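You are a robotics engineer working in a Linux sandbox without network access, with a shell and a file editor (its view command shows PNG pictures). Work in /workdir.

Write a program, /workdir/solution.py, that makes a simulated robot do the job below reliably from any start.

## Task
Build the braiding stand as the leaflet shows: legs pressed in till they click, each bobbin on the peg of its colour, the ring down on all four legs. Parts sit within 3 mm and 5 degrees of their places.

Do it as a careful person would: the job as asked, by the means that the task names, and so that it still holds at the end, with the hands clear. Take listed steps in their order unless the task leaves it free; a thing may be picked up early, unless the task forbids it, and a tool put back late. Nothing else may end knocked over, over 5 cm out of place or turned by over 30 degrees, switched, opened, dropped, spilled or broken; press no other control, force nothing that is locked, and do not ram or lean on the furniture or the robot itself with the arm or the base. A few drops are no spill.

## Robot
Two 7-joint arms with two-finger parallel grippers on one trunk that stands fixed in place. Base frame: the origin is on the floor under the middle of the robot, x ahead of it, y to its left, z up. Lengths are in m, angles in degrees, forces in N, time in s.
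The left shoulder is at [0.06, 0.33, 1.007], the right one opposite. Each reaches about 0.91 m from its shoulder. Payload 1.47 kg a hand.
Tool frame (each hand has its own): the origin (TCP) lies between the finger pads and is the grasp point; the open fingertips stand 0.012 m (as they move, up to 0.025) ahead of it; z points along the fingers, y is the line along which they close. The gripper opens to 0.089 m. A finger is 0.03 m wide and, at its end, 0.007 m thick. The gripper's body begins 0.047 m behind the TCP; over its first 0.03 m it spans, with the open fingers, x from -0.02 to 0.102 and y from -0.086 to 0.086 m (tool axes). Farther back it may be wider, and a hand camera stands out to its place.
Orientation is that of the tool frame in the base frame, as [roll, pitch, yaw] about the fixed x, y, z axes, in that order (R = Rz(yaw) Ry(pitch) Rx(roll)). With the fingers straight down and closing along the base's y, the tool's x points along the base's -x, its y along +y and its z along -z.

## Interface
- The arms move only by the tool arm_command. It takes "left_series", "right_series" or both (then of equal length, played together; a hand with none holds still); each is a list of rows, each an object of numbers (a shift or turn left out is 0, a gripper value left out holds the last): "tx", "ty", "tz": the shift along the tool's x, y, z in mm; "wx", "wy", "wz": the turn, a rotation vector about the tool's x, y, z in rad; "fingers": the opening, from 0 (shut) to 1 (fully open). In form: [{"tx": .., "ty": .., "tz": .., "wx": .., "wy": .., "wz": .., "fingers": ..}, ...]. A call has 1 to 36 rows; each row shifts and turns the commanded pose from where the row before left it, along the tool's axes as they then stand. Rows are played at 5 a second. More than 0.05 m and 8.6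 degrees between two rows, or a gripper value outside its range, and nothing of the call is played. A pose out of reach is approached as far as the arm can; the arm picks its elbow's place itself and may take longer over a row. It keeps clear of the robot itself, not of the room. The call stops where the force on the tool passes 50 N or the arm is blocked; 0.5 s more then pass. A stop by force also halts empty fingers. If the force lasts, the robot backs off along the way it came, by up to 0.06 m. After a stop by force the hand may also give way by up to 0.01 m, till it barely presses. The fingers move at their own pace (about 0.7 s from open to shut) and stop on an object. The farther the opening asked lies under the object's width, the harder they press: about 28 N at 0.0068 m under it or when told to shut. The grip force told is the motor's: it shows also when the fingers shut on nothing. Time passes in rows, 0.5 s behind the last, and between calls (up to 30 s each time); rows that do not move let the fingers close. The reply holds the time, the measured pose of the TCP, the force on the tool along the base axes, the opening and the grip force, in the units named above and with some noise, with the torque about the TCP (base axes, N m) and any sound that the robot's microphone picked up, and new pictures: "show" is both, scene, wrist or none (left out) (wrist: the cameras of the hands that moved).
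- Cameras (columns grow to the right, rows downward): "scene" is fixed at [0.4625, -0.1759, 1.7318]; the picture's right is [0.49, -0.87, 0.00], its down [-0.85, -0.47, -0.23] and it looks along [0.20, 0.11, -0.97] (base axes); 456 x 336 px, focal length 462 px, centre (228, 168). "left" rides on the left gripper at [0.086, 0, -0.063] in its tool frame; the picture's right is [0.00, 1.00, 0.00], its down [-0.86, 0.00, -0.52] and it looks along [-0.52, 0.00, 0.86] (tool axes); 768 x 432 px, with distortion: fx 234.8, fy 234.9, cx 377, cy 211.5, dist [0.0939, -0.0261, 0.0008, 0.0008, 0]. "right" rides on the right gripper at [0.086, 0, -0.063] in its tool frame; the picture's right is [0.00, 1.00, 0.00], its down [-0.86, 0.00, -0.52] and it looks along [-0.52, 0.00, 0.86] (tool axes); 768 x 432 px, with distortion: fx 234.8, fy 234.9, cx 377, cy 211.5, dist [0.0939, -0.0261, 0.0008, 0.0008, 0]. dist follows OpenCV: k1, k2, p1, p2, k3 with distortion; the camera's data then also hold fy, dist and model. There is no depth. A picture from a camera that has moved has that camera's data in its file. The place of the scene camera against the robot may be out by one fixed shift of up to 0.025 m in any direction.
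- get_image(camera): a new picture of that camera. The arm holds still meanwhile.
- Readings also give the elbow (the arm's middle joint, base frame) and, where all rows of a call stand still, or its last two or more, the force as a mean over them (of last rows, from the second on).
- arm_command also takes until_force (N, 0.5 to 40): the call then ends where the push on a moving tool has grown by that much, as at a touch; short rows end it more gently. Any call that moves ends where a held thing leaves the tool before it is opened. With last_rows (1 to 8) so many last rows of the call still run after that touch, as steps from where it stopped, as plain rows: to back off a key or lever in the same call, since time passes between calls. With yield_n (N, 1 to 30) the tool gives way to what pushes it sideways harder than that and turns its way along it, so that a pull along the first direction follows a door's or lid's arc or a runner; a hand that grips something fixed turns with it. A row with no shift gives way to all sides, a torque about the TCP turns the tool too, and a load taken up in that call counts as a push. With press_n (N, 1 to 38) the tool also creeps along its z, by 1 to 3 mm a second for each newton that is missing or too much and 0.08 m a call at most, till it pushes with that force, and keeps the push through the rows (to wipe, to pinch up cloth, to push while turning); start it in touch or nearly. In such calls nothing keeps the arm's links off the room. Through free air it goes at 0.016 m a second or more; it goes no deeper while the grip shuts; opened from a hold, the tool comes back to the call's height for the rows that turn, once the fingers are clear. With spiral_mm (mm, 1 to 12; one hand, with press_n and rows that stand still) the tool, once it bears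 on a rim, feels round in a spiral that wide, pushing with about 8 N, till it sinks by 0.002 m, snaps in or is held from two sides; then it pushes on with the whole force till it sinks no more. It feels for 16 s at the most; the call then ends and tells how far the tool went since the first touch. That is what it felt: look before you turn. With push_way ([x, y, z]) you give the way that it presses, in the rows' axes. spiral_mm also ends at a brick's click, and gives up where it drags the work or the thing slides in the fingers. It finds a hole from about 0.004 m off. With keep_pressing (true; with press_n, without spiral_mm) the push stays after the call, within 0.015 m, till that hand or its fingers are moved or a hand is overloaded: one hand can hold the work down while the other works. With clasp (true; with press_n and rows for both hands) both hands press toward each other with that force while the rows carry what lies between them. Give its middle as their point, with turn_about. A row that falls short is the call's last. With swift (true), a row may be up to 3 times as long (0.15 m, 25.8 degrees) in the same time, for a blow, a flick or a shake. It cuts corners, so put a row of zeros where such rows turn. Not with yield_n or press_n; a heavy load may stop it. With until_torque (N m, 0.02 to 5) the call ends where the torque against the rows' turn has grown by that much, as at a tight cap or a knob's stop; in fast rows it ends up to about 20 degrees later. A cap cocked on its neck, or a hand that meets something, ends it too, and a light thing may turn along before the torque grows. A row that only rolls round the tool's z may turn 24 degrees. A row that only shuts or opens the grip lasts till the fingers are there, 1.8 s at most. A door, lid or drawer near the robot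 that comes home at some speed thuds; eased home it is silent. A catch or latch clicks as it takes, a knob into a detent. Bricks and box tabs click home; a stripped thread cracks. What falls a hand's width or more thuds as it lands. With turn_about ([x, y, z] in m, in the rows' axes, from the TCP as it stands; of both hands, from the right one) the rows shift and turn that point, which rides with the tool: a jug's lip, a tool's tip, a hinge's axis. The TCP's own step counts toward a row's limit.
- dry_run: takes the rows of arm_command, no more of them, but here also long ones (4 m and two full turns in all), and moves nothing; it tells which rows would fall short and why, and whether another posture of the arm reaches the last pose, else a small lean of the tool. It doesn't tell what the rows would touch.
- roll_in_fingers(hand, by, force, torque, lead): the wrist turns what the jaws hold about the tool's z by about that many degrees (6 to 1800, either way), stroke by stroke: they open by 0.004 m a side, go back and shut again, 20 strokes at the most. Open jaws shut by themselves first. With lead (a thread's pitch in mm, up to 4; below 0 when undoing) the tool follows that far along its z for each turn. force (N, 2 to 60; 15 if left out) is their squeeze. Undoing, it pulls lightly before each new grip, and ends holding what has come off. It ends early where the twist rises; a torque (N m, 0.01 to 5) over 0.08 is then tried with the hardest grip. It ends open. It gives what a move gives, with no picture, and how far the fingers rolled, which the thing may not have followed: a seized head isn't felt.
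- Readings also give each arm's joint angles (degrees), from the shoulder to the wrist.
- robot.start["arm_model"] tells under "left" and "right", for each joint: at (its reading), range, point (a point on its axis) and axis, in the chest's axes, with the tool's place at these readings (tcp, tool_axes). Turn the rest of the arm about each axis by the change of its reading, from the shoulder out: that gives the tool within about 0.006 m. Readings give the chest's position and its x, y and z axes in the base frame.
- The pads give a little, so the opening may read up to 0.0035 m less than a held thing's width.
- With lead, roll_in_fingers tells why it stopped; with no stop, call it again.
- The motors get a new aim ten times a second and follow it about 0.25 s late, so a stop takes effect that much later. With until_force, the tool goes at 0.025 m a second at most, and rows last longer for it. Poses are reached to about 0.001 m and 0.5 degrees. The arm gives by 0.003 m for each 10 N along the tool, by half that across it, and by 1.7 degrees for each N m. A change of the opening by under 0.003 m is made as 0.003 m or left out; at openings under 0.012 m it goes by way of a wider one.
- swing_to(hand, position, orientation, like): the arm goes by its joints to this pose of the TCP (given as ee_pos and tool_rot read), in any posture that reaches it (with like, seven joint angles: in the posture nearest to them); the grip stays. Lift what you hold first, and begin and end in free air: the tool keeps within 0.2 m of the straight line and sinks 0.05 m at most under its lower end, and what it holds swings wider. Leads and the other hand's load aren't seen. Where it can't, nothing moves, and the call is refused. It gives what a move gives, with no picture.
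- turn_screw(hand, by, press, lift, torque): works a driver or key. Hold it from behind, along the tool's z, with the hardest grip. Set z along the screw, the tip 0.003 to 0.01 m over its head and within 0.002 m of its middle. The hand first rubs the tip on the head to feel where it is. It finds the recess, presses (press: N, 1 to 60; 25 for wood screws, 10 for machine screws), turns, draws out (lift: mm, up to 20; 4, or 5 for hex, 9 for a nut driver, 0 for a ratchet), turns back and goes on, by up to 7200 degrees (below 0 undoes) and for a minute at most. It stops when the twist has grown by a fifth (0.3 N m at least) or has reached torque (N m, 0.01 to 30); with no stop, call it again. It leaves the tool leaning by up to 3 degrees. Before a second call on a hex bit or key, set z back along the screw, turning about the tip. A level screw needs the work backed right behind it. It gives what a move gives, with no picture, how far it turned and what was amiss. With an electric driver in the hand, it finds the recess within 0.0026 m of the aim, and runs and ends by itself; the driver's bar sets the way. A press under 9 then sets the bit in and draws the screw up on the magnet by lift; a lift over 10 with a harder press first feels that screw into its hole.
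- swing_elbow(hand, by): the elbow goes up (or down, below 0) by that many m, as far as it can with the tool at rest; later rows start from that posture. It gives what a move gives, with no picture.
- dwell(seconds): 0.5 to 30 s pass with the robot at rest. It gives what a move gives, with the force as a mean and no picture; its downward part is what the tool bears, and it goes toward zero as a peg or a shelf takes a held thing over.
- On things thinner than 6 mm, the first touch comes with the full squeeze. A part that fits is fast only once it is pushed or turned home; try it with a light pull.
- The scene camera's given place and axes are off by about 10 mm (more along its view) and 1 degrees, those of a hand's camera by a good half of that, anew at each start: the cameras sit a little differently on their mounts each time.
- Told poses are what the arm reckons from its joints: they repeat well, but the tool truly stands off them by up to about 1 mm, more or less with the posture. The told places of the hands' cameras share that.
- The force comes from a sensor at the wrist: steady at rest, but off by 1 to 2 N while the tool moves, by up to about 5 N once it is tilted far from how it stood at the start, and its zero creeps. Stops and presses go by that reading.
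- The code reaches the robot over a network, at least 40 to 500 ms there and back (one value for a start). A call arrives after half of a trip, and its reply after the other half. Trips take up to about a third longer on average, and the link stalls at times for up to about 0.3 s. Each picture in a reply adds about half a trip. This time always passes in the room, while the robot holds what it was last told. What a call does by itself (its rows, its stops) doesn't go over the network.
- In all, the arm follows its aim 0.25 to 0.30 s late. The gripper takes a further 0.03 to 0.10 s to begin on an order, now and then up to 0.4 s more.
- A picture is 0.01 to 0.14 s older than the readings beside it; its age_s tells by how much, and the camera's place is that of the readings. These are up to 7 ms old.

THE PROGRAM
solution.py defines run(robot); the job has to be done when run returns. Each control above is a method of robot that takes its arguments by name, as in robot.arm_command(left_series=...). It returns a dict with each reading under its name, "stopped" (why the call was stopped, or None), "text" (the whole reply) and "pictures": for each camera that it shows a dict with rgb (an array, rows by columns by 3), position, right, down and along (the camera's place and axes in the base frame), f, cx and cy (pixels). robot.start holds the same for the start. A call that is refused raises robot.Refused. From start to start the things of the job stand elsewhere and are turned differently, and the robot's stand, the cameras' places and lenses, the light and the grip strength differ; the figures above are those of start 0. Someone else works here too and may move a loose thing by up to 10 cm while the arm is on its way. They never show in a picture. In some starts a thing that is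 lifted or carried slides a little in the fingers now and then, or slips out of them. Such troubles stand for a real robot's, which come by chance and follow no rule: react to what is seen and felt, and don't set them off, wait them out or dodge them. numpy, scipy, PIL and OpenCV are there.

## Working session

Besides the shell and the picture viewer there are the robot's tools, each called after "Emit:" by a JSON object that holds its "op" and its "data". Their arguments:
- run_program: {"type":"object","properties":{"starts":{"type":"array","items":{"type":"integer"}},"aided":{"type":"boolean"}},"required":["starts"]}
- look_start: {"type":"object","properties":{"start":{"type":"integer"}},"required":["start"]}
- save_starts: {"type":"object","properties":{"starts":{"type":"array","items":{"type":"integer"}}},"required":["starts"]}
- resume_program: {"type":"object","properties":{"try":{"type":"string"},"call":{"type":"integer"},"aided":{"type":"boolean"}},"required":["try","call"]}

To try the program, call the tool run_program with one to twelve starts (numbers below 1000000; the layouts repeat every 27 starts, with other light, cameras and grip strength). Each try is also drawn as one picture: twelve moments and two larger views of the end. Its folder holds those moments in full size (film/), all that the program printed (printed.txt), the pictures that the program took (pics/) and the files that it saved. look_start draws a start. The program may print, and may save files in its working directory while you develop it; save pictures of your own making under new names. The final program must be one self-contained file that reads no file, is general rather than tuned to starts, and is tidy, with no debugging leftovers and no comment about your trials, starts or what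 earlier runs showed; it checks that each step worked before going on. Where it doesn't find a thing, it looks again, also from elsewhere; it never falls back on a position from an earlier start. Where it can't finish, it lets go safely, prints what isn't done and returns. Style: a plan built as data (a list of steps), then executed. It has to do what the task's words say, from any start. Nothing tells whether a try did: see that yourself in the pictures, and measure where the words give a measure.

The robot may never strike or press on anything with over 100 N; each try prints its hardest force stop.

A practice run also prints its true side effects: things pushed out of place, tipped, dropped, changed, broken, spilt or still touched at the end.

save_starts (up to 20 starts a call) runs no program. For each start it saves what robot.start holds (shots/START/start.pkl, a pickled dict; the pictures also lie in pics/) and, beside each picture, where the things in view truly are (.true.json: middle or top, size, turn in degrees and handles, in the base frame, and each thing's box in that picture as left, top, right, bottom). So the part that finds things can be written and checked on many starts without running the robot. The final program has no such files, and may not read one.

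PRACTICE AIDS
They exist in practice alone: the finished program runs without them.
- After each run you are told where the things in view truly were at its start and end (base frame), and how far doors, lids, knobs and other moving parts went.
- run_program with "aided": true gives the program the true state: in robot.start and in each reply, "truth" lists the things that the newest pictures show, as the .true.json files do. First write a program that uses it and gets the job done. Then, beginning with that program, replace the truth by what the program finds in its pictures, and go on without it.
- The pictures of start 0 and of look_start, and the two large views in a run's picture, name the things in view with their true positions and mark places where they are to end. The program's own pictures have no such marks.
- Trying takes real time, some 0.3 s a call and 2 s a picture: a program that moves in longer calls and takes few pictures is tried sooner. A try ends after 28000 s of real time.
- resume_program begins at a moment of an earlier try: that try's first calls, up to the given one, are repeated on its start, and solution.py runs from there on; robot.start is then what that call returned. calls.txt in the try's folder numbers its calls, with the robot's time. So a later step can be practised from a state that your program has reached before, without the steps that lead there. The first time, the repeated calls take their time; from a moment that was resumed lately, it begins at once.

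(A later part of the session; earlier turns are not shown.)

View /workdir/v/h6.png

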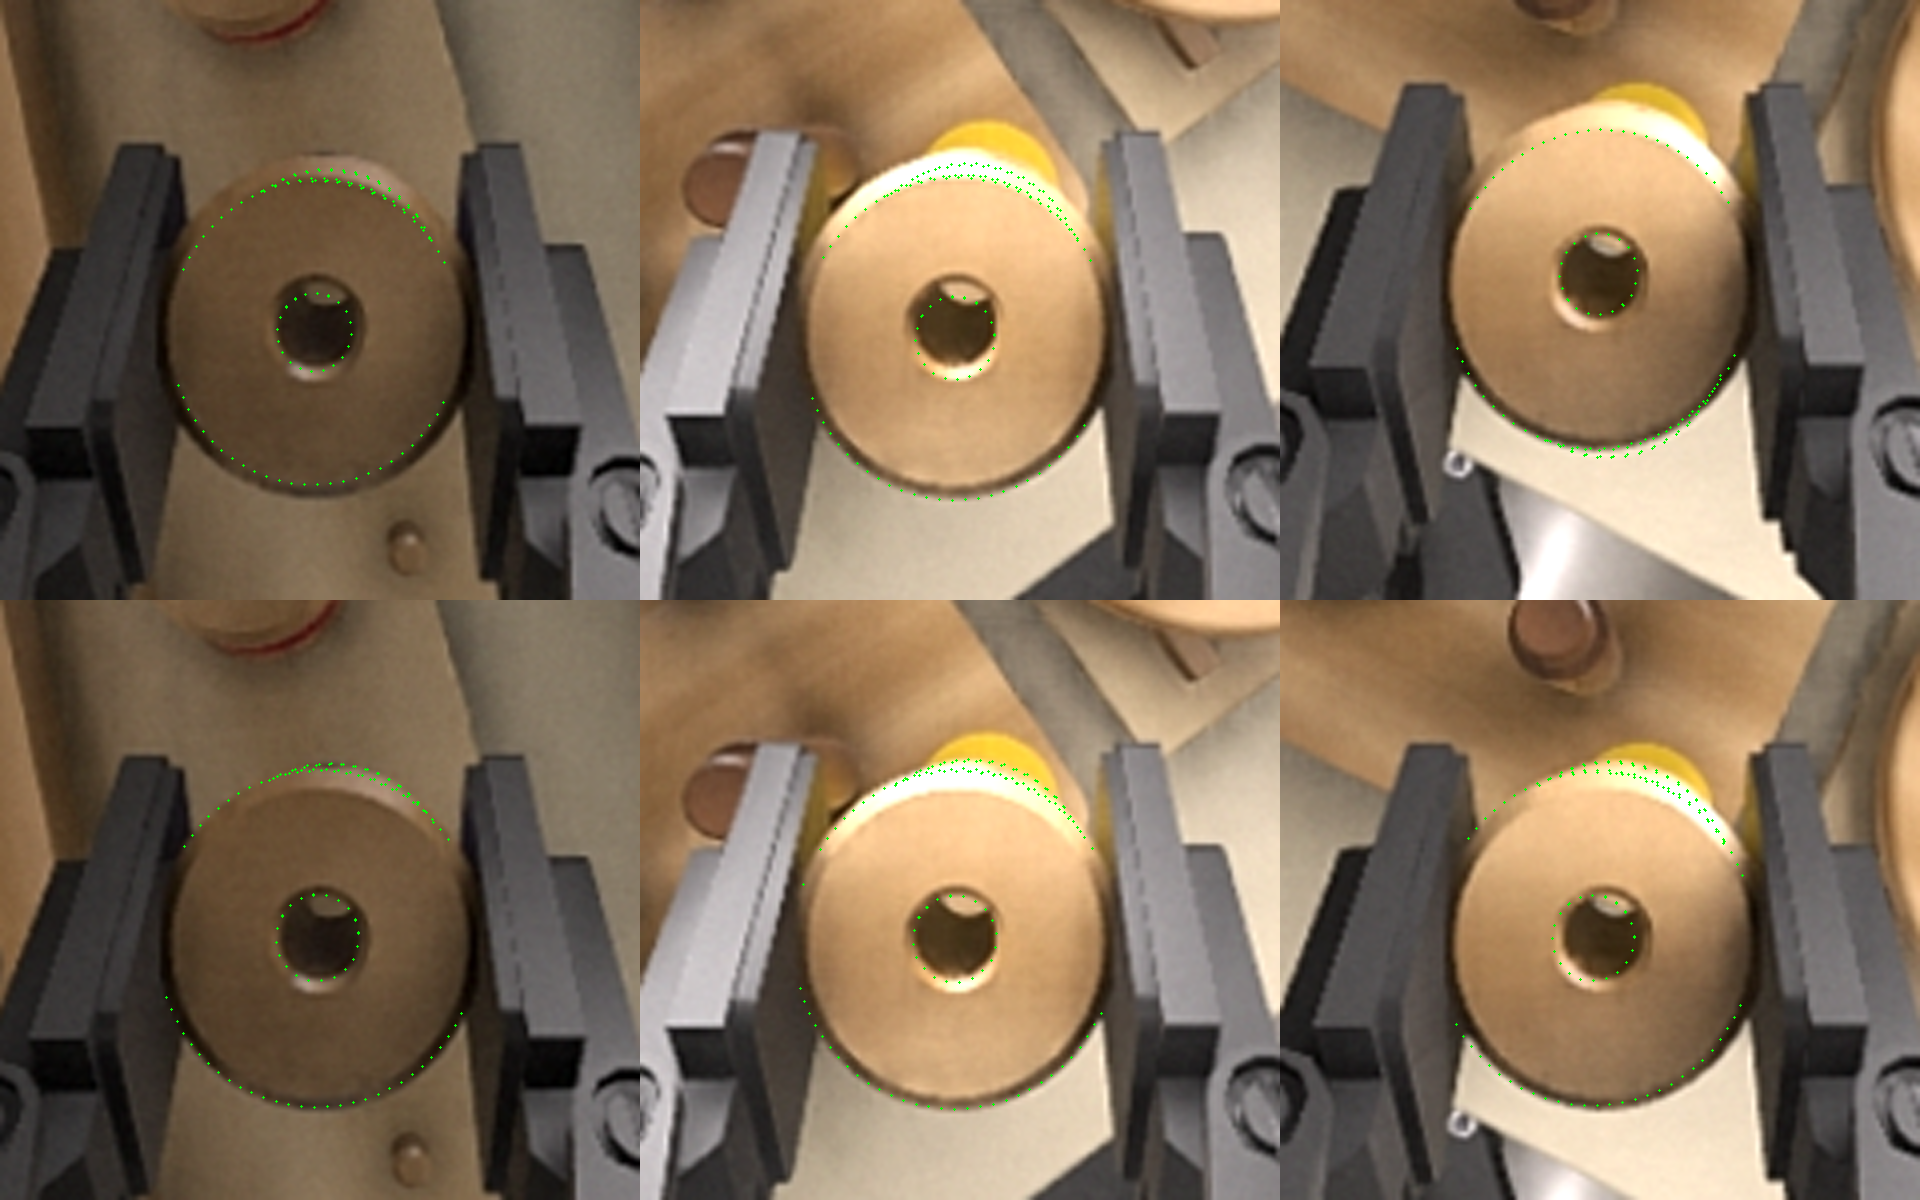

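```bash
cd /workdir; wc -l src/*.py; cat src/a_shapes.py
```

```text
  333 src/a_shapes.py
  346 src/b_vision.py
  223 src/c_room.py
  282 src/d_plan.py
  114 src/e_arms.py
  477 src/f_build.py
 1775 total
"""Builds the braiding stand: four legs, then four bobbins, then the ring.

The hand cameras are first calibrated on the base. Every part is found by fitting a model of
its shape to the pictures, and is looked at again before it is taken and before it is put in.
Grips and paths are chosen against the same models. Lengths are in m, forces in N, and poses
are 4 x 4 matrices in the base frame.
"""
import itertools
from copy import copy
from dataclasses import dataclass, replace

import cv2
import numpy as np
from scipy.ndimage import gaussian_filter1d
from scipy.spatial.transform import Rotation

UP = np.array([0.0, 0.0, 1.0])
RANDOM = np.random.default_rng(0)


# ---------------------------------------------------------------------------------- geometry

def turned(vector):
    """The rotation matrix of a rotation vector."""
    return Rotation.from_rotvec(vector).as_matrix()


def pose_of(position=(0, 0, 0), rotation=np.eye(3)):
    """One pose, or a stack of them."""
    position, rotation = np.asarray(position, float), np.asarray(rotation, float)
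    pose = np.zeros(np.broadcast_shapes(position.shape[:-1], rotation.shape[:-2]) + (4, 4))
    pose[..., :3, :3], pose[..., :3, 3], pose[..., 3, 3] = rotation, position, 1
    return pose


def inverse(pose):
    return np.linalg.inv(pose)


def placed(pose, points):
    """Points given in a frame, seen from outside that frame."""
    return points @ pose[..., :3, :3].swapaxes(-1, -2) + pose[..., None, :3, 3]


def shifted(pose, by):
    moved = pose.copy()
    moved[..., :3, 3] += by
    return moved


def nudged(pose, step):
    """A pose shifted by step[:3] and turned about its own origin by step[3:]."""
    return pose_of(pose[..., :3, 3] + step[..., :3], turned(step[..., 3:]) @ pose[..., :3, :3])


def gap(pose, target):
    """The step that nudges a pose onto a target."""
    twist = Rotation.from_matrix(target[:3, :3] @ pose[:3, :3].T).as_rotvec()
    return np.r_[target[:3, 3] - pose[:3, 3], twist]


def length(vectors):
    return np.sqrt(np.einsum('...i,...i', vectors, vectors))


def unit(vectors):
    return vectors / np.maximum(length(vectors), 1e-9)[..., None]


def tilt_of(pose):
    """Degrees between a part's axis and the vertical, whichever end is up."""
    return np.degrees(np.arccos(np.minimum(np.abs(pose[..., 2, 2]), 1)))


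def slant_of(pose):
    """Degrees between a part's axis and the vertical or the level, whichever is nearer."""
    return np.minimum(tilt_of(pose), 90 - tilt_of(pose))


def levelled(pose):
    """The nearest pose that stands upright or lies flat."""
    axis, tilt = pose[:3, 2] * np.sign(pose[2, 2] or 1), tilt_of(pose)
    return nudged(pose, np.r_[0, 0, 0, unit(np.cross(axis, UP)) * np.radians(tilt - 90 * (tilt > 45))])


def yaw_of(pose):
    return np.degrees(np.arctan2(pose[..., 1, 0], pose[..., 0, 0]))


def yawed(degrees):
    return turned(np.multiply.outer(np.radians(degrees), UP))


def on_level(pose, height):
    """A pose set upright at a height."""
    return pose_of((*pose[:2, 3], height), yawed(yaw_of(pose)))


# ------------------------------------------------------------------------------------ shapes

TABLE, WOOD, WALNUT, RED, GREEN, BLUE, YELLOW, HOLE, PRINT = range(9)
COLOURS = {'green': GREEN, 'blue': BLUE, 'yellow': YELLOW, 'red': RED}


@dataclass
class Solid:
    """A cylinder along z, or a box, in the frame of its part."""
    paint: int
    centre: np.ndarray
    half: np.ndarray
    round: bool
    bore: float = 0.0
    outlined: bool = True

    def distance(self, points):
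        offset = np.abs(points - self.centre)
        beyond = offset - self.half
        if self.round:
            radius = np.hypot(offset[..., 0], offset[..., 1])
            radial = radius - self.half[0]
            if self.bore:
                radial = np.maximum(radial, self.bore - radius)
            beyond = np.stack([radial, beyond[..., 2]], -1)
        return length(np.maximum(beyond, 0)) + np.minimum(beyond.max(-1), 0)

    def entry(self, eye, rays):
        """How many ray lengths from the eye each ray meets the solid; inf for a miss."""
        eye = eye - self.centre
        rays = np.where(np.abs(rays) < 1e-9, 1e-9, rays)
        near = (-np.sign(rays) * self.half - eye) / rays
        far = (np.sign(rays) * self.half - eye) / rays
        near, far = near.max(-1), far.min(-1)
        if self.round:
            square = (rays[..., :2] ** 2).sum(-1)
            middle = -(rays[..., :2] @ eye[:2]) / square
            miss = eye[:2] @ eye[:2] - square * middle ** 2
            spread = np.sqrt(np.maximum(self.half[0] ** 2 - miss, 0) / square)
            near, far = np.maximum(near, middle - spread), np.minimum(far, middle + spread)
            if self.bore:
                spread = np.sqrt(np.maximum(self.bore ** 2 - miss, 0) / square)
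                near = np.where(np.abs(near - middle) < spread, middle + spread, near)
        return np.where((near < far) & (near > 0), near, np.inf)

    def border(self, fractions):
        """Points around the middle of the side wall, and the wall's normals there."""
        if self.round:
            normals = yawed(360 * fractions)[:, :, 0]
            return self.centre + normals * self.half[0], normals
        side, along = np.divmod(4 * fractions, 1)
        axes = yawed(90 * side)
        spots = axes[:, :, 0] + axes[:, :, 1] * (1.7 * along[:, None] - 0.85)
        return self.centre + spots * self.half, axes[:, :, 0]

    def skin(self, count):
        """Random points on the wall and both ends, their normals and the area of each."""
        wall, normals = self.border(RANDOM.random(count))
        wall = wall + np.outer(RANDOM.uniform(-1, 1, count), self.half * UP)
        flat = RANDOM.uniform(-1, 1, (count, 3)) * self.half * [1, 1, 0] + self.centre
        flat = flat[self.distance(flat) <= 0]
        ends = np.outer(RANDOM.choice([-1, 1], len(flat)), UP)
        girth = (np.pi if self.round else 4) * (self.half[0] + self.half[1])
        areas = np.r_[np.full(count, girth * 2 * self.half[2]),
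                      np.full(len(flat), 8 * self.half[0] * self.half[1])]
        return np.vstack([wall, flat + ends * self.half]), np.vstack([normals, ends]), areas

    def outline(self, eye, creases):
        """Points of the silhouette seen from the eye, with tangents and outward directions.

        With `creases`, the edges that face the eye are given too.
        """
        pieces = []
        for end in (-1, 1):
            rim = end * self.half * UP
            count = int(np.clip(500 * self.half[0] / length(self.centre + rim - eye), 20, 80))
            wall, normals = self.border((np.arange(count) + 0.5) / count)
            wall_seen = ((eye - wall) * normals).sum(1) > 0
            end_seen = end * (eye[2] - self.centre[2]) > self.half[2]
            keep = wall_seen | end_seen if creases else wall_seen != end_seen
            pieces.append((wall[keep] + rim, np.cross(UP, normals[keep]), normals[keep]))
        x, y, _ = eye - self.centre
        if self.round and self.half[2] > 0.005 and np.hypot(x, y) > 1.3 * self.half[0]:
            heights = np.arange(0.002 - self.half[2], self.half[2] - 0.001, 0.003)
            for side in (-1, 1):
                angle = np.arctan2(y, x) + side * np.arccos(self.half[0] / np.hypot(x, y))
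                normal = np.tile([np.cos(angle), np.sin(angle), 0], (len(heights), 1))
                line = self.centre + normal * self.half[0] + np.outer(heights, UP)
                pieces.append((line, 0 * normal + UP, normal))
        return [np.vstack(column) for column in zip(*pieces)]


def cylinder(paint, radius, bottom, top, at=(0, 0), **options):
    bottom, top = sorted((bottom, top))
    return Solid(paint, np.array([*at, (bottom + top) / 2]),
                 np.array([radius, radius, (top - bottom) / 2]), True, **options)


def box(paint, size, bottom, top, at=(0, 0), **options):
    return Solid(paint, np.array([*at, (bottom + top) / 2]),
                 np.array([*size, top - bottom]) / 2, False, **options)


def spot(paint, radius, height, at=(0, 0)):
    """A round mark on a face: a coloured disc or the mouth of a hole."""
    return cylinder(paint, radius, height - 0.0001, height + 0.0001, at)


class Shape:
    """What a kind of part looks like (solids) and what the hand must keep clear of (hull)."""

    def __init__(self, solids, hull, keys=(), flat=False):
        self.solids, self.hull, self.keys, self.flat = solids, hull, keys, flat
        self.radius = max(length(np.abs(solid.centre) + solid.half) for solid in solids)
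        signs = np.array(list(itertools.product((-1, 1), repeat=3)))
        self.corners = np.vstack([solid.centre + signs * solid.half for solid in solids])
        columns = []
        for solid in solids:
            points, normals, areas = solid.skin(1000)
            bare = np.ones(len(points), bool) if not flat else normals[:, 2] > -0.5
            for other in solids:
                bare &= other.distance(points + 0.00005 * normals) > 0
            weight = 8 if solid.paint == HOLE else 4 if solid.paint in keys else 1
            columns.append((points[bare], normals[bare], np.full(bare.sum(), solid.paint), weight * areas[bare]))
        points, normals, paints, weights = (np.concatenate(column) for column in zip(*columns))
        drawn = np.searchsorted(np.cumsum(weights), (np.arange(160) + 0.5) / 160 * weights.sum())
        self.points, self.normals, self.paints = points[drawn], normals[drawn], paints[drawn]


CORNERS = [np.array(corner) for corner in [(1, -1), (1, 1), (-1, -1), (-1, 1)]]
HOLES = [0.0389 * corner for corner in CORNERS]
PEGS = {name: 0.0742 * corner for name, corner in zip(COLOURS, CORNERS)}
BASE_TOP, PEG_TOP = 0.024, 0.046
LEG_RADIUS, LEG_END, LEG_SHOULDER = 0.0108, 0.0585, 0.0435
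BOBBIN_RADIUS, BOBBIN_END = 0.0178, 0.02
RING_RADIUS, RING_BORE, RING_FACE = 0.08, 0.029, 0.009
LEG_SEAT, BOBBIN_SEAT, RING_SEAT = 0.067, 0.044, 0.118
BOARD_TOP, RAIL_TOP, RAIL_OFFSET, LEG_STORED = 0.011, 0.031, 0.036, 0.0735
SLOTS = (-0.087, -0.029, 0.029, 0.087)
REST_TOP, LEAFLET_SLOPE = 0.027, 54


def base_shape():
    plate = box(WOOD, (0.1996, 0.1996), 0.001, BASE_TOP)
    pegs = [cylinder(WOOD, 0.004, BASE_TOP, PEG_TOP, at, outlined=False) for at in PEGS.values()]
    marks = [spot(COLOURS[name], 0.0213, BASE_TOP, at) for name, at in PEGS.items()]
    marks += [spot(HOLE, 0.0078, BASE_TOP, at) for at in HOLES]
    return Shape([plate, *pegs, *marks], [plate, *pegs], tuple(COLOURS.values()), flat=True)


def board_shape():
    solids = [box(WOOD, (0.244, 0.136), 0, BOARD_TOP), box(WOOD, (0.238, 0.036), 0, RAIL_TOP, (0, RAIL_OFFSET))]
    pins = [cylinder(WOOD, 0.004, BOARD_TOP, 0.025, (x, -0.034)) for x in SLOTS]
    return Shape(solids, solids + pins, (WOOD,), flat=True)


def rest_shape():
    plate = box(WOOD, (0.17, 0.17), 0, 0.011)
    rails = [box(WOOD, (0.15, 0.014), 0, REST_TOP, (0, y)) for y in (-0.058, 0.058)]
    rails += [box(WOOD, (0.014, 0.15), 0, REST_TOP, (x, 0)) for x in (-0.058, 0.058)]
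    return Shape([plate], [plate, *rails], flat=True)


def leaflet_shape():
    sheet = [box(PRINT, (0.33, 0.44), -0.004, 0, (0.165, 0))]
    return Shape(sheet, sheet, flat=True)


def leg_shape():
    solids = [cylinder(WALNUT, LEG_RADIUS, -LEG_SHOULDER, LEG_SHOULDER)]
    solids += [cylinder(WALNUT, 0.008, end * LEG_SHOULDER, end * LEG_END) for end in (-1, 1)]
    return Shape(solids, [cylinder(WALNUT, LEG_RADIUS, -LEG_END, LEG_END)], (WALNUT,))


def bobbin_shape(paint):
    solids = [cylinder(paint, 0.0163, -0.0128, 0.0128)]
    for end in (-1, 1):
        solids += [cylinder(WOOD, BOBBIN_RADIUS, end * 0.0128, end * 0.0185),
                   cylinder(WOOD, 0.016, end * 0.0185, end * BOBBIN_END, outlined=False),
                   spot(HOLE, 0.0045, end * BOBBIN_END)]
    return Shape(solids, [cylinder(WOOD, BOBBIN_RADIUS, -BOBBIN_END, BOBBIN_END)], (paint,))


def ring_shape():
    rim = cylinder(WOOD, 0.0797, -0.0074, 0.0074, bore=RING_BORE)
    faces = cylinder(WOOD, 0.078, -RING_FACE, RING_FACE, bore=0.031, outlined=False)
    holes = [spot(HOLE, 0.0079, end * RING_FACE, at) for at in HOLES for end in (-1, 1)]
    return Shape([rim, faces, *holes], [cylinder(WOOD, RING_RADIUS, -RING_FACE, RING_FACE, bore=RING_BORE)], (HOLE,))


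class Thing:
    """A part in the room. Its pose is None while it is not known where it is."""

    def __init__(self, name, kind, shape):
        self.name, self.kind, self.shape = name, kind, shape
        self.pose = None
        self.since = 0  # the first picture that shows it where it is now
        self.given_up = False  # looked for from everywhere in vain
        self.riders = {}  # the parts that stand on it, with their poses in its frame

    def distance(self, points):
        local = placed(inverse(self.pose), points)
        return np.min([solid.distance(local) for solid in self.shape.hull], 0)

    def laden_shape(self):
        """Its shape together with the parts that stand on it."""
        solids = [replace(solid, centre=solid.centre + pose[:3, 3])
                  for rider, pose in self.riders.items() for solid in rider.shape.solids]
        keys = {key for thing in [self, *self.riders] for key in thing.shape.keys} - {WOOD, HOLE}
        return Shape(self.shape.solids + solids, self.shape.hull, sorted(keys), True) if solids else self.shape

    def entry(self, eye, rays):
        """The distance to this thing along each ray, and the paint met there."""
        local = inverse(self.pose)
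        eye, rays = placed(local, eye[None])[0], rays @ local[:3, :3].T
        entries = np.array([solid.entry(eye, rays) for solid in self.shape.solids])
        return entries.min(0), np.array([solid.paint for solid in self.shape.solids])[entries.argmin(0)]


def hand_balls(opening):
    """Balls (x, y, z, radius) in the tool frame that cover fingers, gripper, camera and wrist."""
    half = 500 * opening
    out = np.sqrt(55 ** 2 - (half - 9) ** 2) - 42
    balls = [(92, 0, -73, 22), (70, 0, -92, 16), (50, 0, -108, 16), (0, 0, -90, 31),
             (0, 0, -165, 42), (0, 0, -205, 47), (0, 0, -247, 55), (0, 0, -290, 55)]
    for side in (-1, 1):
        for z, radius in ((9, 3.8), (3, 4), (-4, 4.7), (-12, 5.4), (-21, 6)):
            balls += [(x, side * (half + radius), out + z, radius) for x in np.linspace(radius - 15.8, 15.8 - radius, 4)]
        root, knuckle = np.array([half + 12, out - 30]), np.array([42 + 0.75 * half, 1.5 * out - 61.5])
        for y, z in (root, (root + knuckle) / 2, knuckle, (knuckle + [35, -100]) / 2):
            balls.append((0, side * y, z, 12))
        balls += [(x, side * y, -58, 13) for x in (-11, 11) for y in (11, 33)]
        balls += [(0, side * 22, -90, 31), (0, side * 16, -125, 38)]
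        balls += [(-47, side * 7, z, 16) for z in (-86, -101)]
    return np.array(balls) / 1000
```

```bash
cd /workdir; cat src/b_vision.py
```

```text
# ---------------------------------------------------------------------------------- pictures

# The tint of each paint, as (log red/green, log blue/green) less the table's, and its spread.
TINTS = {TABLE: ((0, 0), 0.05), WOOD: ((0.17, -0.2), 0.06), WALNUT: ((0.33, -0.25), 0.085),
         RED: ((1.1, 0.19), 0.22), GREEN: ((-0.66, -0.43), 0.19), BLUE: ((-0.5, 0.78), 0.22),
         YELLOW: ((0.13, -1.0), 0.17)}
TABLE_HEIGHT = 0.74
WORK_AREA = np.array([[0.42, -0.68], [0.92, 0.58]])


def sample(image, pixels):
    x, y = np.moveaxis(np.float32(pixels), -1, 0)
    return cv2.remap(np.asarray(image, np.float32), x, y, cv2.INTER_LINEAR, borderMode=cv2.BORDER_REPLICATE)


def in_work_area(points):
    return ((points[..., :2] > WORK_AREA[0]) & (points[..., :2] < WORK_AREA[1])).all(-1)


@dataclass
class Camera:
    """What is learnt about a hand's camera: how it sits on its mount and how it tints the table."""
    mount: np.ndarray
    tint: np.ndarray = None


class View:
    """One picture, freed of distortion, with a map for each paint of how well the pixels match it."""

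    def __init__(self, picture, camera, tool, opening, number):
        self.camera, self.number = camera, number
        axes = np.column_stack([picture['right'], picture['down'], picture['along']])
        self.told = pose_of(picture['position'], Rotation.from_matrix(axes).as_matrix())
        self.focal, self.middle = picture['f'], np.array([picture['cx'], picture['cy']])
        self.size = np.array(picture['rgb'].shape[1::-1])
        lens = np.array([[self.focal, 0, self.middle[0]], [0, picture['fy'], self.middle[1]], [0, 0, 1]])
        pinhole = lens * [[1, 1, 1], [1, self.focal / picture['fy'], 1], [1, 1, 1]]
        x, y = cv2.initUndistortRectifyMap(lens, np.array(picture['dist']), None, pinhole,
                                           self.size.tolist(), cv2.CV_32F)
        self.rgb = cv2.remap(picture['rgb'], x, y, cv2.INTER_CUBIC, borderMode=cv2.BORDER_REPLICATE)
        self.inside = (np.minimum(x, y) > 3) & (x < self.size[0] - 4) & (y < self.size[1] - 4)
        self.grid = np.stack(np.meshgrid(*(np.arange(0, count, 2, np.int16) for count in self.size)), -1)
        balls = hand_balls(opening)
        balls = balls[(balls[:, 2] > -0.085) & (np.abs(balls[:, 0]) < 0.03)]
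        self.balls = placed(tool, balls[:, :3]), balls[:, 3] + 0.0015
        self.matches = self.match_paints().astype(np.float16)
        self.carried = []  # what the hand held at the time

    @property
    def pose(self):
        return self.told @ self.camera.mount

    @property
    def eye(self):
        return self.pose[:3, 3]

    def project(self, points):
        """Pixels of points, their depths, and whether they fall within the picture."""
        local = placed(inverse(self.pose), points)
        depth = np.maximum(local[..., 2], 0.01)
        pixels = local[..., :2] * (self.focal / depth)[..., None] + self.middle
        pixels = np.clip(pixels, 0, self.size - 1)
        whole = pixels.astype(int)
        return pixels, depth, self.inside[whole[..., 1], whole[..., 0]] & (depth > 0.02)

    def rays(self, pixels):
        """Rays through pixels, of unit depth."""
        plane = (pixels - self.middle) / self.focal
        return np.concatenate([plane, np.ones_like(plane[..., :1])], -1) @ self.pose[:3, :3].T

    def at_height(self, pixels, height):
        """Where the rays through pixels meet a level plane."""
        rays = self.rays(pixels)
        return self.eye + rays * ((height - self.eye[2]) / np.minimum(rays[..., 2], -1e-3))[..., None]

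    def softened(self):
        """The logarithm of the slightly blurred colours."""
        return np.log(cv2.GaussianBlur(np.float32(self.rgb), (0, 0), 1.0) + 4)

    def match_paints(self):
        soft = self.softened()
        tints, light = soft[..., [0, 2]] - soft[..., [1]], soft.mean(-1)
        work = in_work_area(self.at_height(self.grid, TABLE_HEIGHT))
        if self.camera.tint is None:
            self.camera.tint = table_tint(tints[::2, ::2][work])
        tints -= self.camera.tint
        matches = np.zeros((PRINT + 1, *light.shape), np.float32)
        for paint, (tint, spread) in TINTS.items():
            offsets, way = tints - np.float32(tint), unit(np.float32(tint))
            squares = (offsets ** 2).sum(-1) - (paint >= RED) * 0.8 * np.maximum(offsets @ way, 0) ** 2
            matches[paint] = np.exp(-0.5 * squares / spread ** 2) * 0.1 / spread
        dark = np.clip((np.percentile(light[::2, ::2][work], 70) - light - 0.45) / 0.6, 0, 1)
        matches[WALNUT] *= 0.1 + 2 * dark
        matches[WOOD] *= 1 - 0.7 * dark
        matches /= matches.sum(0) + 0.02
        closed = cv2.morphologyEx(light, cv2.MORPH_CLOSE, np.ones((41, 41), np.uint8))
        matches[HOLE] = np.clip((closed - light - 0.1) / 0.35, 0, 1) * (1 - matches[RED:HOLE].sum(0))
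        matches[PRINT] = 1
        return matches

    def in_sight(self, points, things):
        """Which points are hidden neither by things nor by the fingers."""
        rays = points - self.eye
        reach, ways = length(rays), unit(rays)
        centres, radii = self.balls[0] - self.eye, self.balls[1]
        along = ways @ centres.T
        free = ~((length(centres) ** 2 - along ** 2 < radii ** 2) & (along < reach[:, None] + radii)).any(1)
        for thing in things + self.carried:
            centre = thing.pose[:3, 3] - self.eye
            near = free & (centre @ centre - (ways @ centre) ** 2 < thing.shape.radius ** 2)
            if near.any():
                free[near] = thing.entry(self.eye, ways[near])[0] > reach[near] - 0.001
        return free

    def backdrop(self, things):
        """The depth and the paint that things account for, at every second pixel."""
        rays = self.rays(self.grid)
        depth, paint = np.full(rays.shape[:2], np.inf), np.full(rays.shape[:2], TABLE)
        for thing in things + self.carried:
            pixels, _, _ = self.project(placed(thing.pose, thing.shape.corners))
            low, high = (pixels.min(0) // 2).astype(int), (pixels.max(0) // 2 + 1).astype(int)
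            window = np.s_[low[1]:high[1], low[0]:high[0]]
            entry, met = thing.entry(self.eye, rays[window].reshape(-1, 3))
            entry, met = entry.reshape(depth[window].shape), met.reshape(depth[window].shape)
            paint[window] = np.where(entry < depth[window], met, paint[window])
            depth[window] = np.minimum(entry, depth[window])
        local = placed(inverse(self.pose), self.balls[0])
        for (x, y, z), radius in zip(local, self.balls[1]):
            if z > radius:
                centre = (np.array([x, y]) * self.focal / z + self.middle) / 2
                size = 0.5 * self.focal * radius * np.sqrt(x * x + y * y + z * z) / z ** 2
                cv2.circle(depth, centre.round().astype(int).tolist(), int(size + 0.5), 0, -1)
        return depth, paint


def table_tint(tints):
    """The commonest tint that has the tint of wood beside it."""
    bins = np.arange(-0.8, 0.8, 0.01)
    counts = cv2.GaussianBlur(np.histogram2d(*tints.T, [bins, bins])[0], (0, 0), 2)
    beside = np.roll(counts, [-round(100 * step) for step in TINTS[WOOD][0]], (0, 1))
    peak = np.unravel_index((counts * np.sqrt(beside)).argmax(), counts.shape)
    return np.float32(bins[list(peak)] + 0.005)


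# ---------------------------------------------------------------------- finding by the colours

class Evidence:
    """How much better a paint would explain each pixel of a view than the known things do."""

    def __init__(self, view, known):
        self.view = view
        self.depth, paint = view.backdrop(known)
        matches = np.float32(view.matches[:, ::2, ::2])
        explained = np.take_along_axis(matches, paint[None], 0)[0] + 0.4 * matches[WALNUT] * (paint == WOOD)
        around = cv2.dilate((1 << paint).astype(np.uint16), np.ones((3, 3), np.uint8))
        self.gains = np.array([matches[k] * (around >> k & 1 == 0) - explained * (paint != k) for k in range(PRINT)])
        self.gains[WOOD] -= 0.5 * matches[HOLE] * (paint == TABLE)
        self.gains[HOLE] = np.where(paint < WALNUT, 2 * matches[HOLE] - 0.7, -0.3)

    def weigh(self, shape, poses):
        """For each pose: what its visible surface gains, and how much of the surface is visible."""
        points = placed(poses, shape.points)
        pixels, depth, inside = self.view.project(points)
        facing = -np.einsum('...i,...i', shape.normals @ poses[..., :3, :3].swapaxes(-1, -2), unit(points - self.view.eye))
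        cells = np.minimum(pixels / 2 + 0.5, self.view.size // 2 - 1).astype(int)
        cells = cells[..., 1], cells[..., 0]
        weights = np.maximum(facing, 0) * (inside & (self.depth[cells] > depth - 0.012))
        return (weights * self.gains[(shape.paints, *cells)]).mean(-1), weights.mean(-1)

    def clues(self, paint):
        """Pixels of a paint that nothing known accounts for."""
        strong = ((self.gains[paint] > 0.5) & (self.depth > 0)).astype(np.uint8)
        pixels = self.view.grid[cv2.erode(strong, np.ones((2, 2), np.uint8)) > 0]
        return pixels[in_work_area(self.view.at_height(pixels, TABLE_HEIGHT + 0.03))]


def lowest_point(shape, poses):
    """How far a round part reaches below its middle."""
    radius, _, half = shape.hull[0].half
    upright = np.minimum(np.abs(poses[..., 2, 2]), 1)
    return half * upright + radius * np.sqrt(1 - upright ** 2)


def guesses(shape, evidence, table, count):
    """Resting poses that put some point of a shape on an unexplained pixel of that point's paint."""
    batches = []
    for source, paint in itertools.product(evidence, shape.keys):
        clues = source.clues(paint)
        if not len(clues):
            continue
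        tilts = RANDOM.choice([0, 0, np.pi / 2, 0.4, 0.8, 1.2], count) * (not shape.flat)
        if shape.hull[0].bore:
            tilts *= 0.3
        poses = pose_of((0, 0, table), yawed(RANDOM.uniform(0, 360, count)) @ turned(np.outer(tilts, [0, 1, 0]))
                        @ yawed(RANDOM.uniform(0, 360, count)))
        if not shape.flat:
            poses[:, 2, 3] += lowest_point(shape, poses) + RANDOM.choice([0, 0, 0.011, 0.024], count)
        points = placed(poses, RANDOM.choice(shape.points[shape.paints == paint], (count, 1)))[:, 0]
        poses[:, :3, 3] += source.view.at_height(RANDOM.choice(clues, count), points[:, 2]) - points
        batches.append(poses)
    return RANDOM.permutation(np.concatenate(batches))[:count] if batches else np.empty((0, 4, 4))


def climb(merits, poses, spread):
    """The best pose found by scattering ever closer around the best so far."""
    for kept, shrink in ((60, 1), (40, 0.8), (24, 0.6), (12, 0.4), (8, 0.3), (6, 0.2), (4, 0.15)):
        best = poses[np.argsort(-merits(poses))[:kept]]
        steps = RANDOM.normal(size=(500, 6)) * spread * shrink
        poses = np.concatenate([best, nudged(RANDOM.choice(best, len(steps)), steps)])
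    return poses[merits(poses).argmax()]


def search(shape, evidence, table, rejected):
    """The pose that the colours speak for most, away from the rejected ones; None without a clue."""
    def merits(trials):
        merit = sum(source.weigh(shape, trials)[0] for source in evidence) - ~in_work_area(trials[:, :3, 3])
        for pose in rejected:
            merit -= (length(trials[:, :3, 3] - pose[:3, 3]) < 0.015) & (np.abs(trials[:, :3, 2] @ pose[:3, 2]) > 0.9)
        if not shape.flat:
            height = trials[:, 2, 3] - lowest_point(shape, trials) - table
            merit -= 10 * (np.maximum(-0.002 - height, 0) + np.maximum(height - 0.11, 0))
        return merit

    freedom = np.array([1, 1, 0, 0, 0, 1] if shape.flat else [1, 1, 0.7, 0.7, 0.7, 1])
    poses = guesses(shape, evidence, table, 3000)
    return climb(merits, poses, freedom * np.repeat([0.007, 0.008 / shape.radius], 3)) if len(poses) else None


def search_leaflet(views, behind):
    """The sloping sheet, somewhere behind a point, on which the print of all views coincides."""
    points = np.array([(x, y, 0) for x in np.arange(0.01, 0.15, 0.014) for y in np.arange(-0.2, 0.201, 0.0125)])
    prints = [np.clip(cv2.GaussianBlur(light, (0, 0), 1.5) - cv2.GaussianBlur(light, (0, 0), 10), -0.3, 0.3)
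              for light in (view.softened().mean(-1) for view in views)]

    def merits(trials):
        projections = [view.project(placed(trials, points)) for view in views]
        values = np.array([sample(image, pixels) * inside for image, (pixels, _, inside) in zip(prints, projections)])
        return (values.sum(0) ** 2 - (values ** 2).sum(0)).sum(-1)

    x, y, yaw = np.reshape(np.meshgrid(np.arange(0.1, 0.36, 0.005), [-0.08, 0, 0.08], np.arange(-12, 13, 3)), (3, -1))
    poses = pose_of(behind + np.c_[x, y, 0 * x], yawed(yaw) @ turned([0, -np.radians(LEAFLET_SLOPE), 0]))
    return climb(merits, poses, np.array([0.003, 0.03, 0, 0, 0, 0.02]))


def agreement(shape, evidence, pose):
    """The gain per visible surface (from -1 to 1), and the share of the surface that is visible."""
    gain, visible = np.sum([source.weigh(shape, pose) for source in evidence], 0)
    return gain / (visible + 0.02), visible


# ----------------------------------------------------------------------- fitting to the edges

def visible_outline(thing, view, others, creases=False):
    """The points of a thing's outline that a view shows: places, pixels, outward normals, paints."""
    eye = placed(inverse(thing.pose), view.eye[None])[0]
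    pieces = [(*solid.outline(eye, creases), solid.paint) for solid in thing.shape.solids if solid.outlined]
    paints = np.concatenate([np.full(len(piece[0]), piece[3]) for piece in pieces])
    points, tangents, outwards = (np.vstack([piece[k] for piece in pieces]) @ thing.pose[:3, :3].T for k in range(3))
    points = points + thing.pose[:3, 3]
    pixels, _, keep = view.project(points)
    keep &= view.in_sight(points + 0.0004 * outwards, [thing, *others])
    normals = unit(view.project(points + 0.0001 * tangents)[0] - pixels)[:, ::-1] * [1, -1]
    normals *= np.sign(((view.project(points + 0.0001 * outwards)[0] - pixels) * normals).sum(1))[:, None]
    return points[keep], pixels[keep], normals[keep], paints[keep]


def crispness(thing, view, soft):
    """How well all edges of a thing lie on edges of their own direction, whatever the colours (0 to 1)."""
    points, pixels, normals, _ = visible_outline(thing, view, [], creases=True)
    if not len(points):
        return 0.0
    leeway = np.maximum(0.8, 0.0004 * view.focal / view.project(points)[1])[:, None]
    lines = pixels + np.reshape([-1, 0, 1], (3, 1, 1)) * leeway * normals
    across, along = (length(sample(soft, lines + way) - sample(soft, lines - way))
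                     for way in (normals, normals[:, ::-1] * [1, -1]))
    return (np.maximum(across - along, 0) / (across + along + 0.03)).max(0).sum() / (len(points) + 5)


def match_edges(thing, view, others, window):
    """Pairs the visible outline of a thing with edges in a view, at most `window` pixels off.

    Returns the outline's points, the normals in the picture, the edge pixels and their weights.
    """
    points, pixels, normals, paints = visible_outline(thing, view, others)
    if not len(points):
        return None
    steps = np.arange(-window - 3, window + 3.1, 0.5)
    lines = pixels[:, None] + steps[:, None] * normals[:, None]
    colours = sample(view.rgb, lines)
    slope = length(gaussian_filter1d(colours, 1.6, axis=1, order=1))
    match = np.zeros(slope.shape, np.float32)
    for paint in np.unique(paints):
        match[paints == paint] = sample(view.matches[paint], lines[paints == paint])
    match = gaussian_filter1d(match, 1.5, axis=1)
    inner, outer, before, peak, after = match[:, 2:-10], match[:, 10:-2], slope[:, 5:-7], slope[:, 6:-6], slope[:, 7:-5]
    contrast = peak / (colours[:, 6:-6].mean(-1) + 15)
    rating = contrast / (contrast + 0.04) * (inner + 0.1) * (1.25 - outer) * ((peak >= before) & (peak > after))
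    best = (rating * np.exp(-0.7 * (steps[6:-6] / window) ** 2)).argmax(1)
    before, peak, after, rating = (values[np.arange(len(best)), best] for values in (before, peak, after, rating))
    offsets = steps[6:-6][best] + 0.25 * np.clip((before - after) / (before - 2 * peak + after - 1e-6), -1, 1)
    return points, normals, pixels + offsets[:, None] * normals, np.minimum(rating / 0.4, 1)


def refine(thing, views, others, windows, expected, spread, axes=np.eye(3), cameras=()):
    """Fits a thing's pose, and the mounts of the given cameras, to the edges in the views.

    `spread` is how far the pose may be from `expected` along and about the `axes`. Returns for
    each view how many points of the outline lie on an edge, and how many are visible.
    """
    firmness = np.diag(1 / np.concatenate([spread] + [[0.015] * 3 + [0.02] * 3] * len(cameras)) ** 2)
    basis = np.kron(np.eye(2), axes)
    firmness[:6, :6] = basis @ firmness[:6, :6] @ basis.T
    for window in windows:
        pairs = [(view, match_edges(thing, view, others, window)) for view in views]
        start = inverse(thing.pose)
        for _ in range(3):
            normal = firmness.copy()
            pull = firmness @ np.concatenate([gap(thing.pose, expected)] + [gap(camera.mount, np.eye(4)) for camera in cameras])
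            support = []
            for view, pair in pairs:
                if pair is None:
                    support.append((0, 0))
                    continue
                points, normals, edges, weights = pair
                points = placed(thing.pose @ start, points)
                pixels, depth, _ = view.project(points)
                misses = ((edges - pixels) * normals).sum(1)
                slopes = np.c_[normals * view.focal, -(normals * (pixels - view.middle)).sum(1)] / depth[:, None]
                slopes = slopes @ view.pose[:3, :3].T
                rows = [slopes, np.cross(points - thing.pose[:3, 3], slopes)]
                for camera in cameras:
                    own = -view.told[:3, :3] * (camera is view.camera)
                    rows += [slopes @ own, np.cross(points - view.eye, slopes) @ own]
                rows = np.hstack(rows)
                near = np.abs(misses) < np.maximum(1.2, 0.0005 * view.focal / depth)
                support.append((np.sum(near & (weights > 0.25)), len(misses)))
                weights = weights / (1 + (misses / max(0.5, 0.3 * window)) ** 2) / 1.5 ** 2
                normal += rows.T @ (rows * weights[:, None])
                pull += rows.T @ (misses * weights)
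            step = np.linalg.solve(normal, pull).reshape(-1, 6)
            thing.pose = nudged(thing.pose, step[0])
            for camera, change in zip(cameras, step[1:]):
                camera.mount = nudged(camera.mount, change)
    return np.array(support)
```

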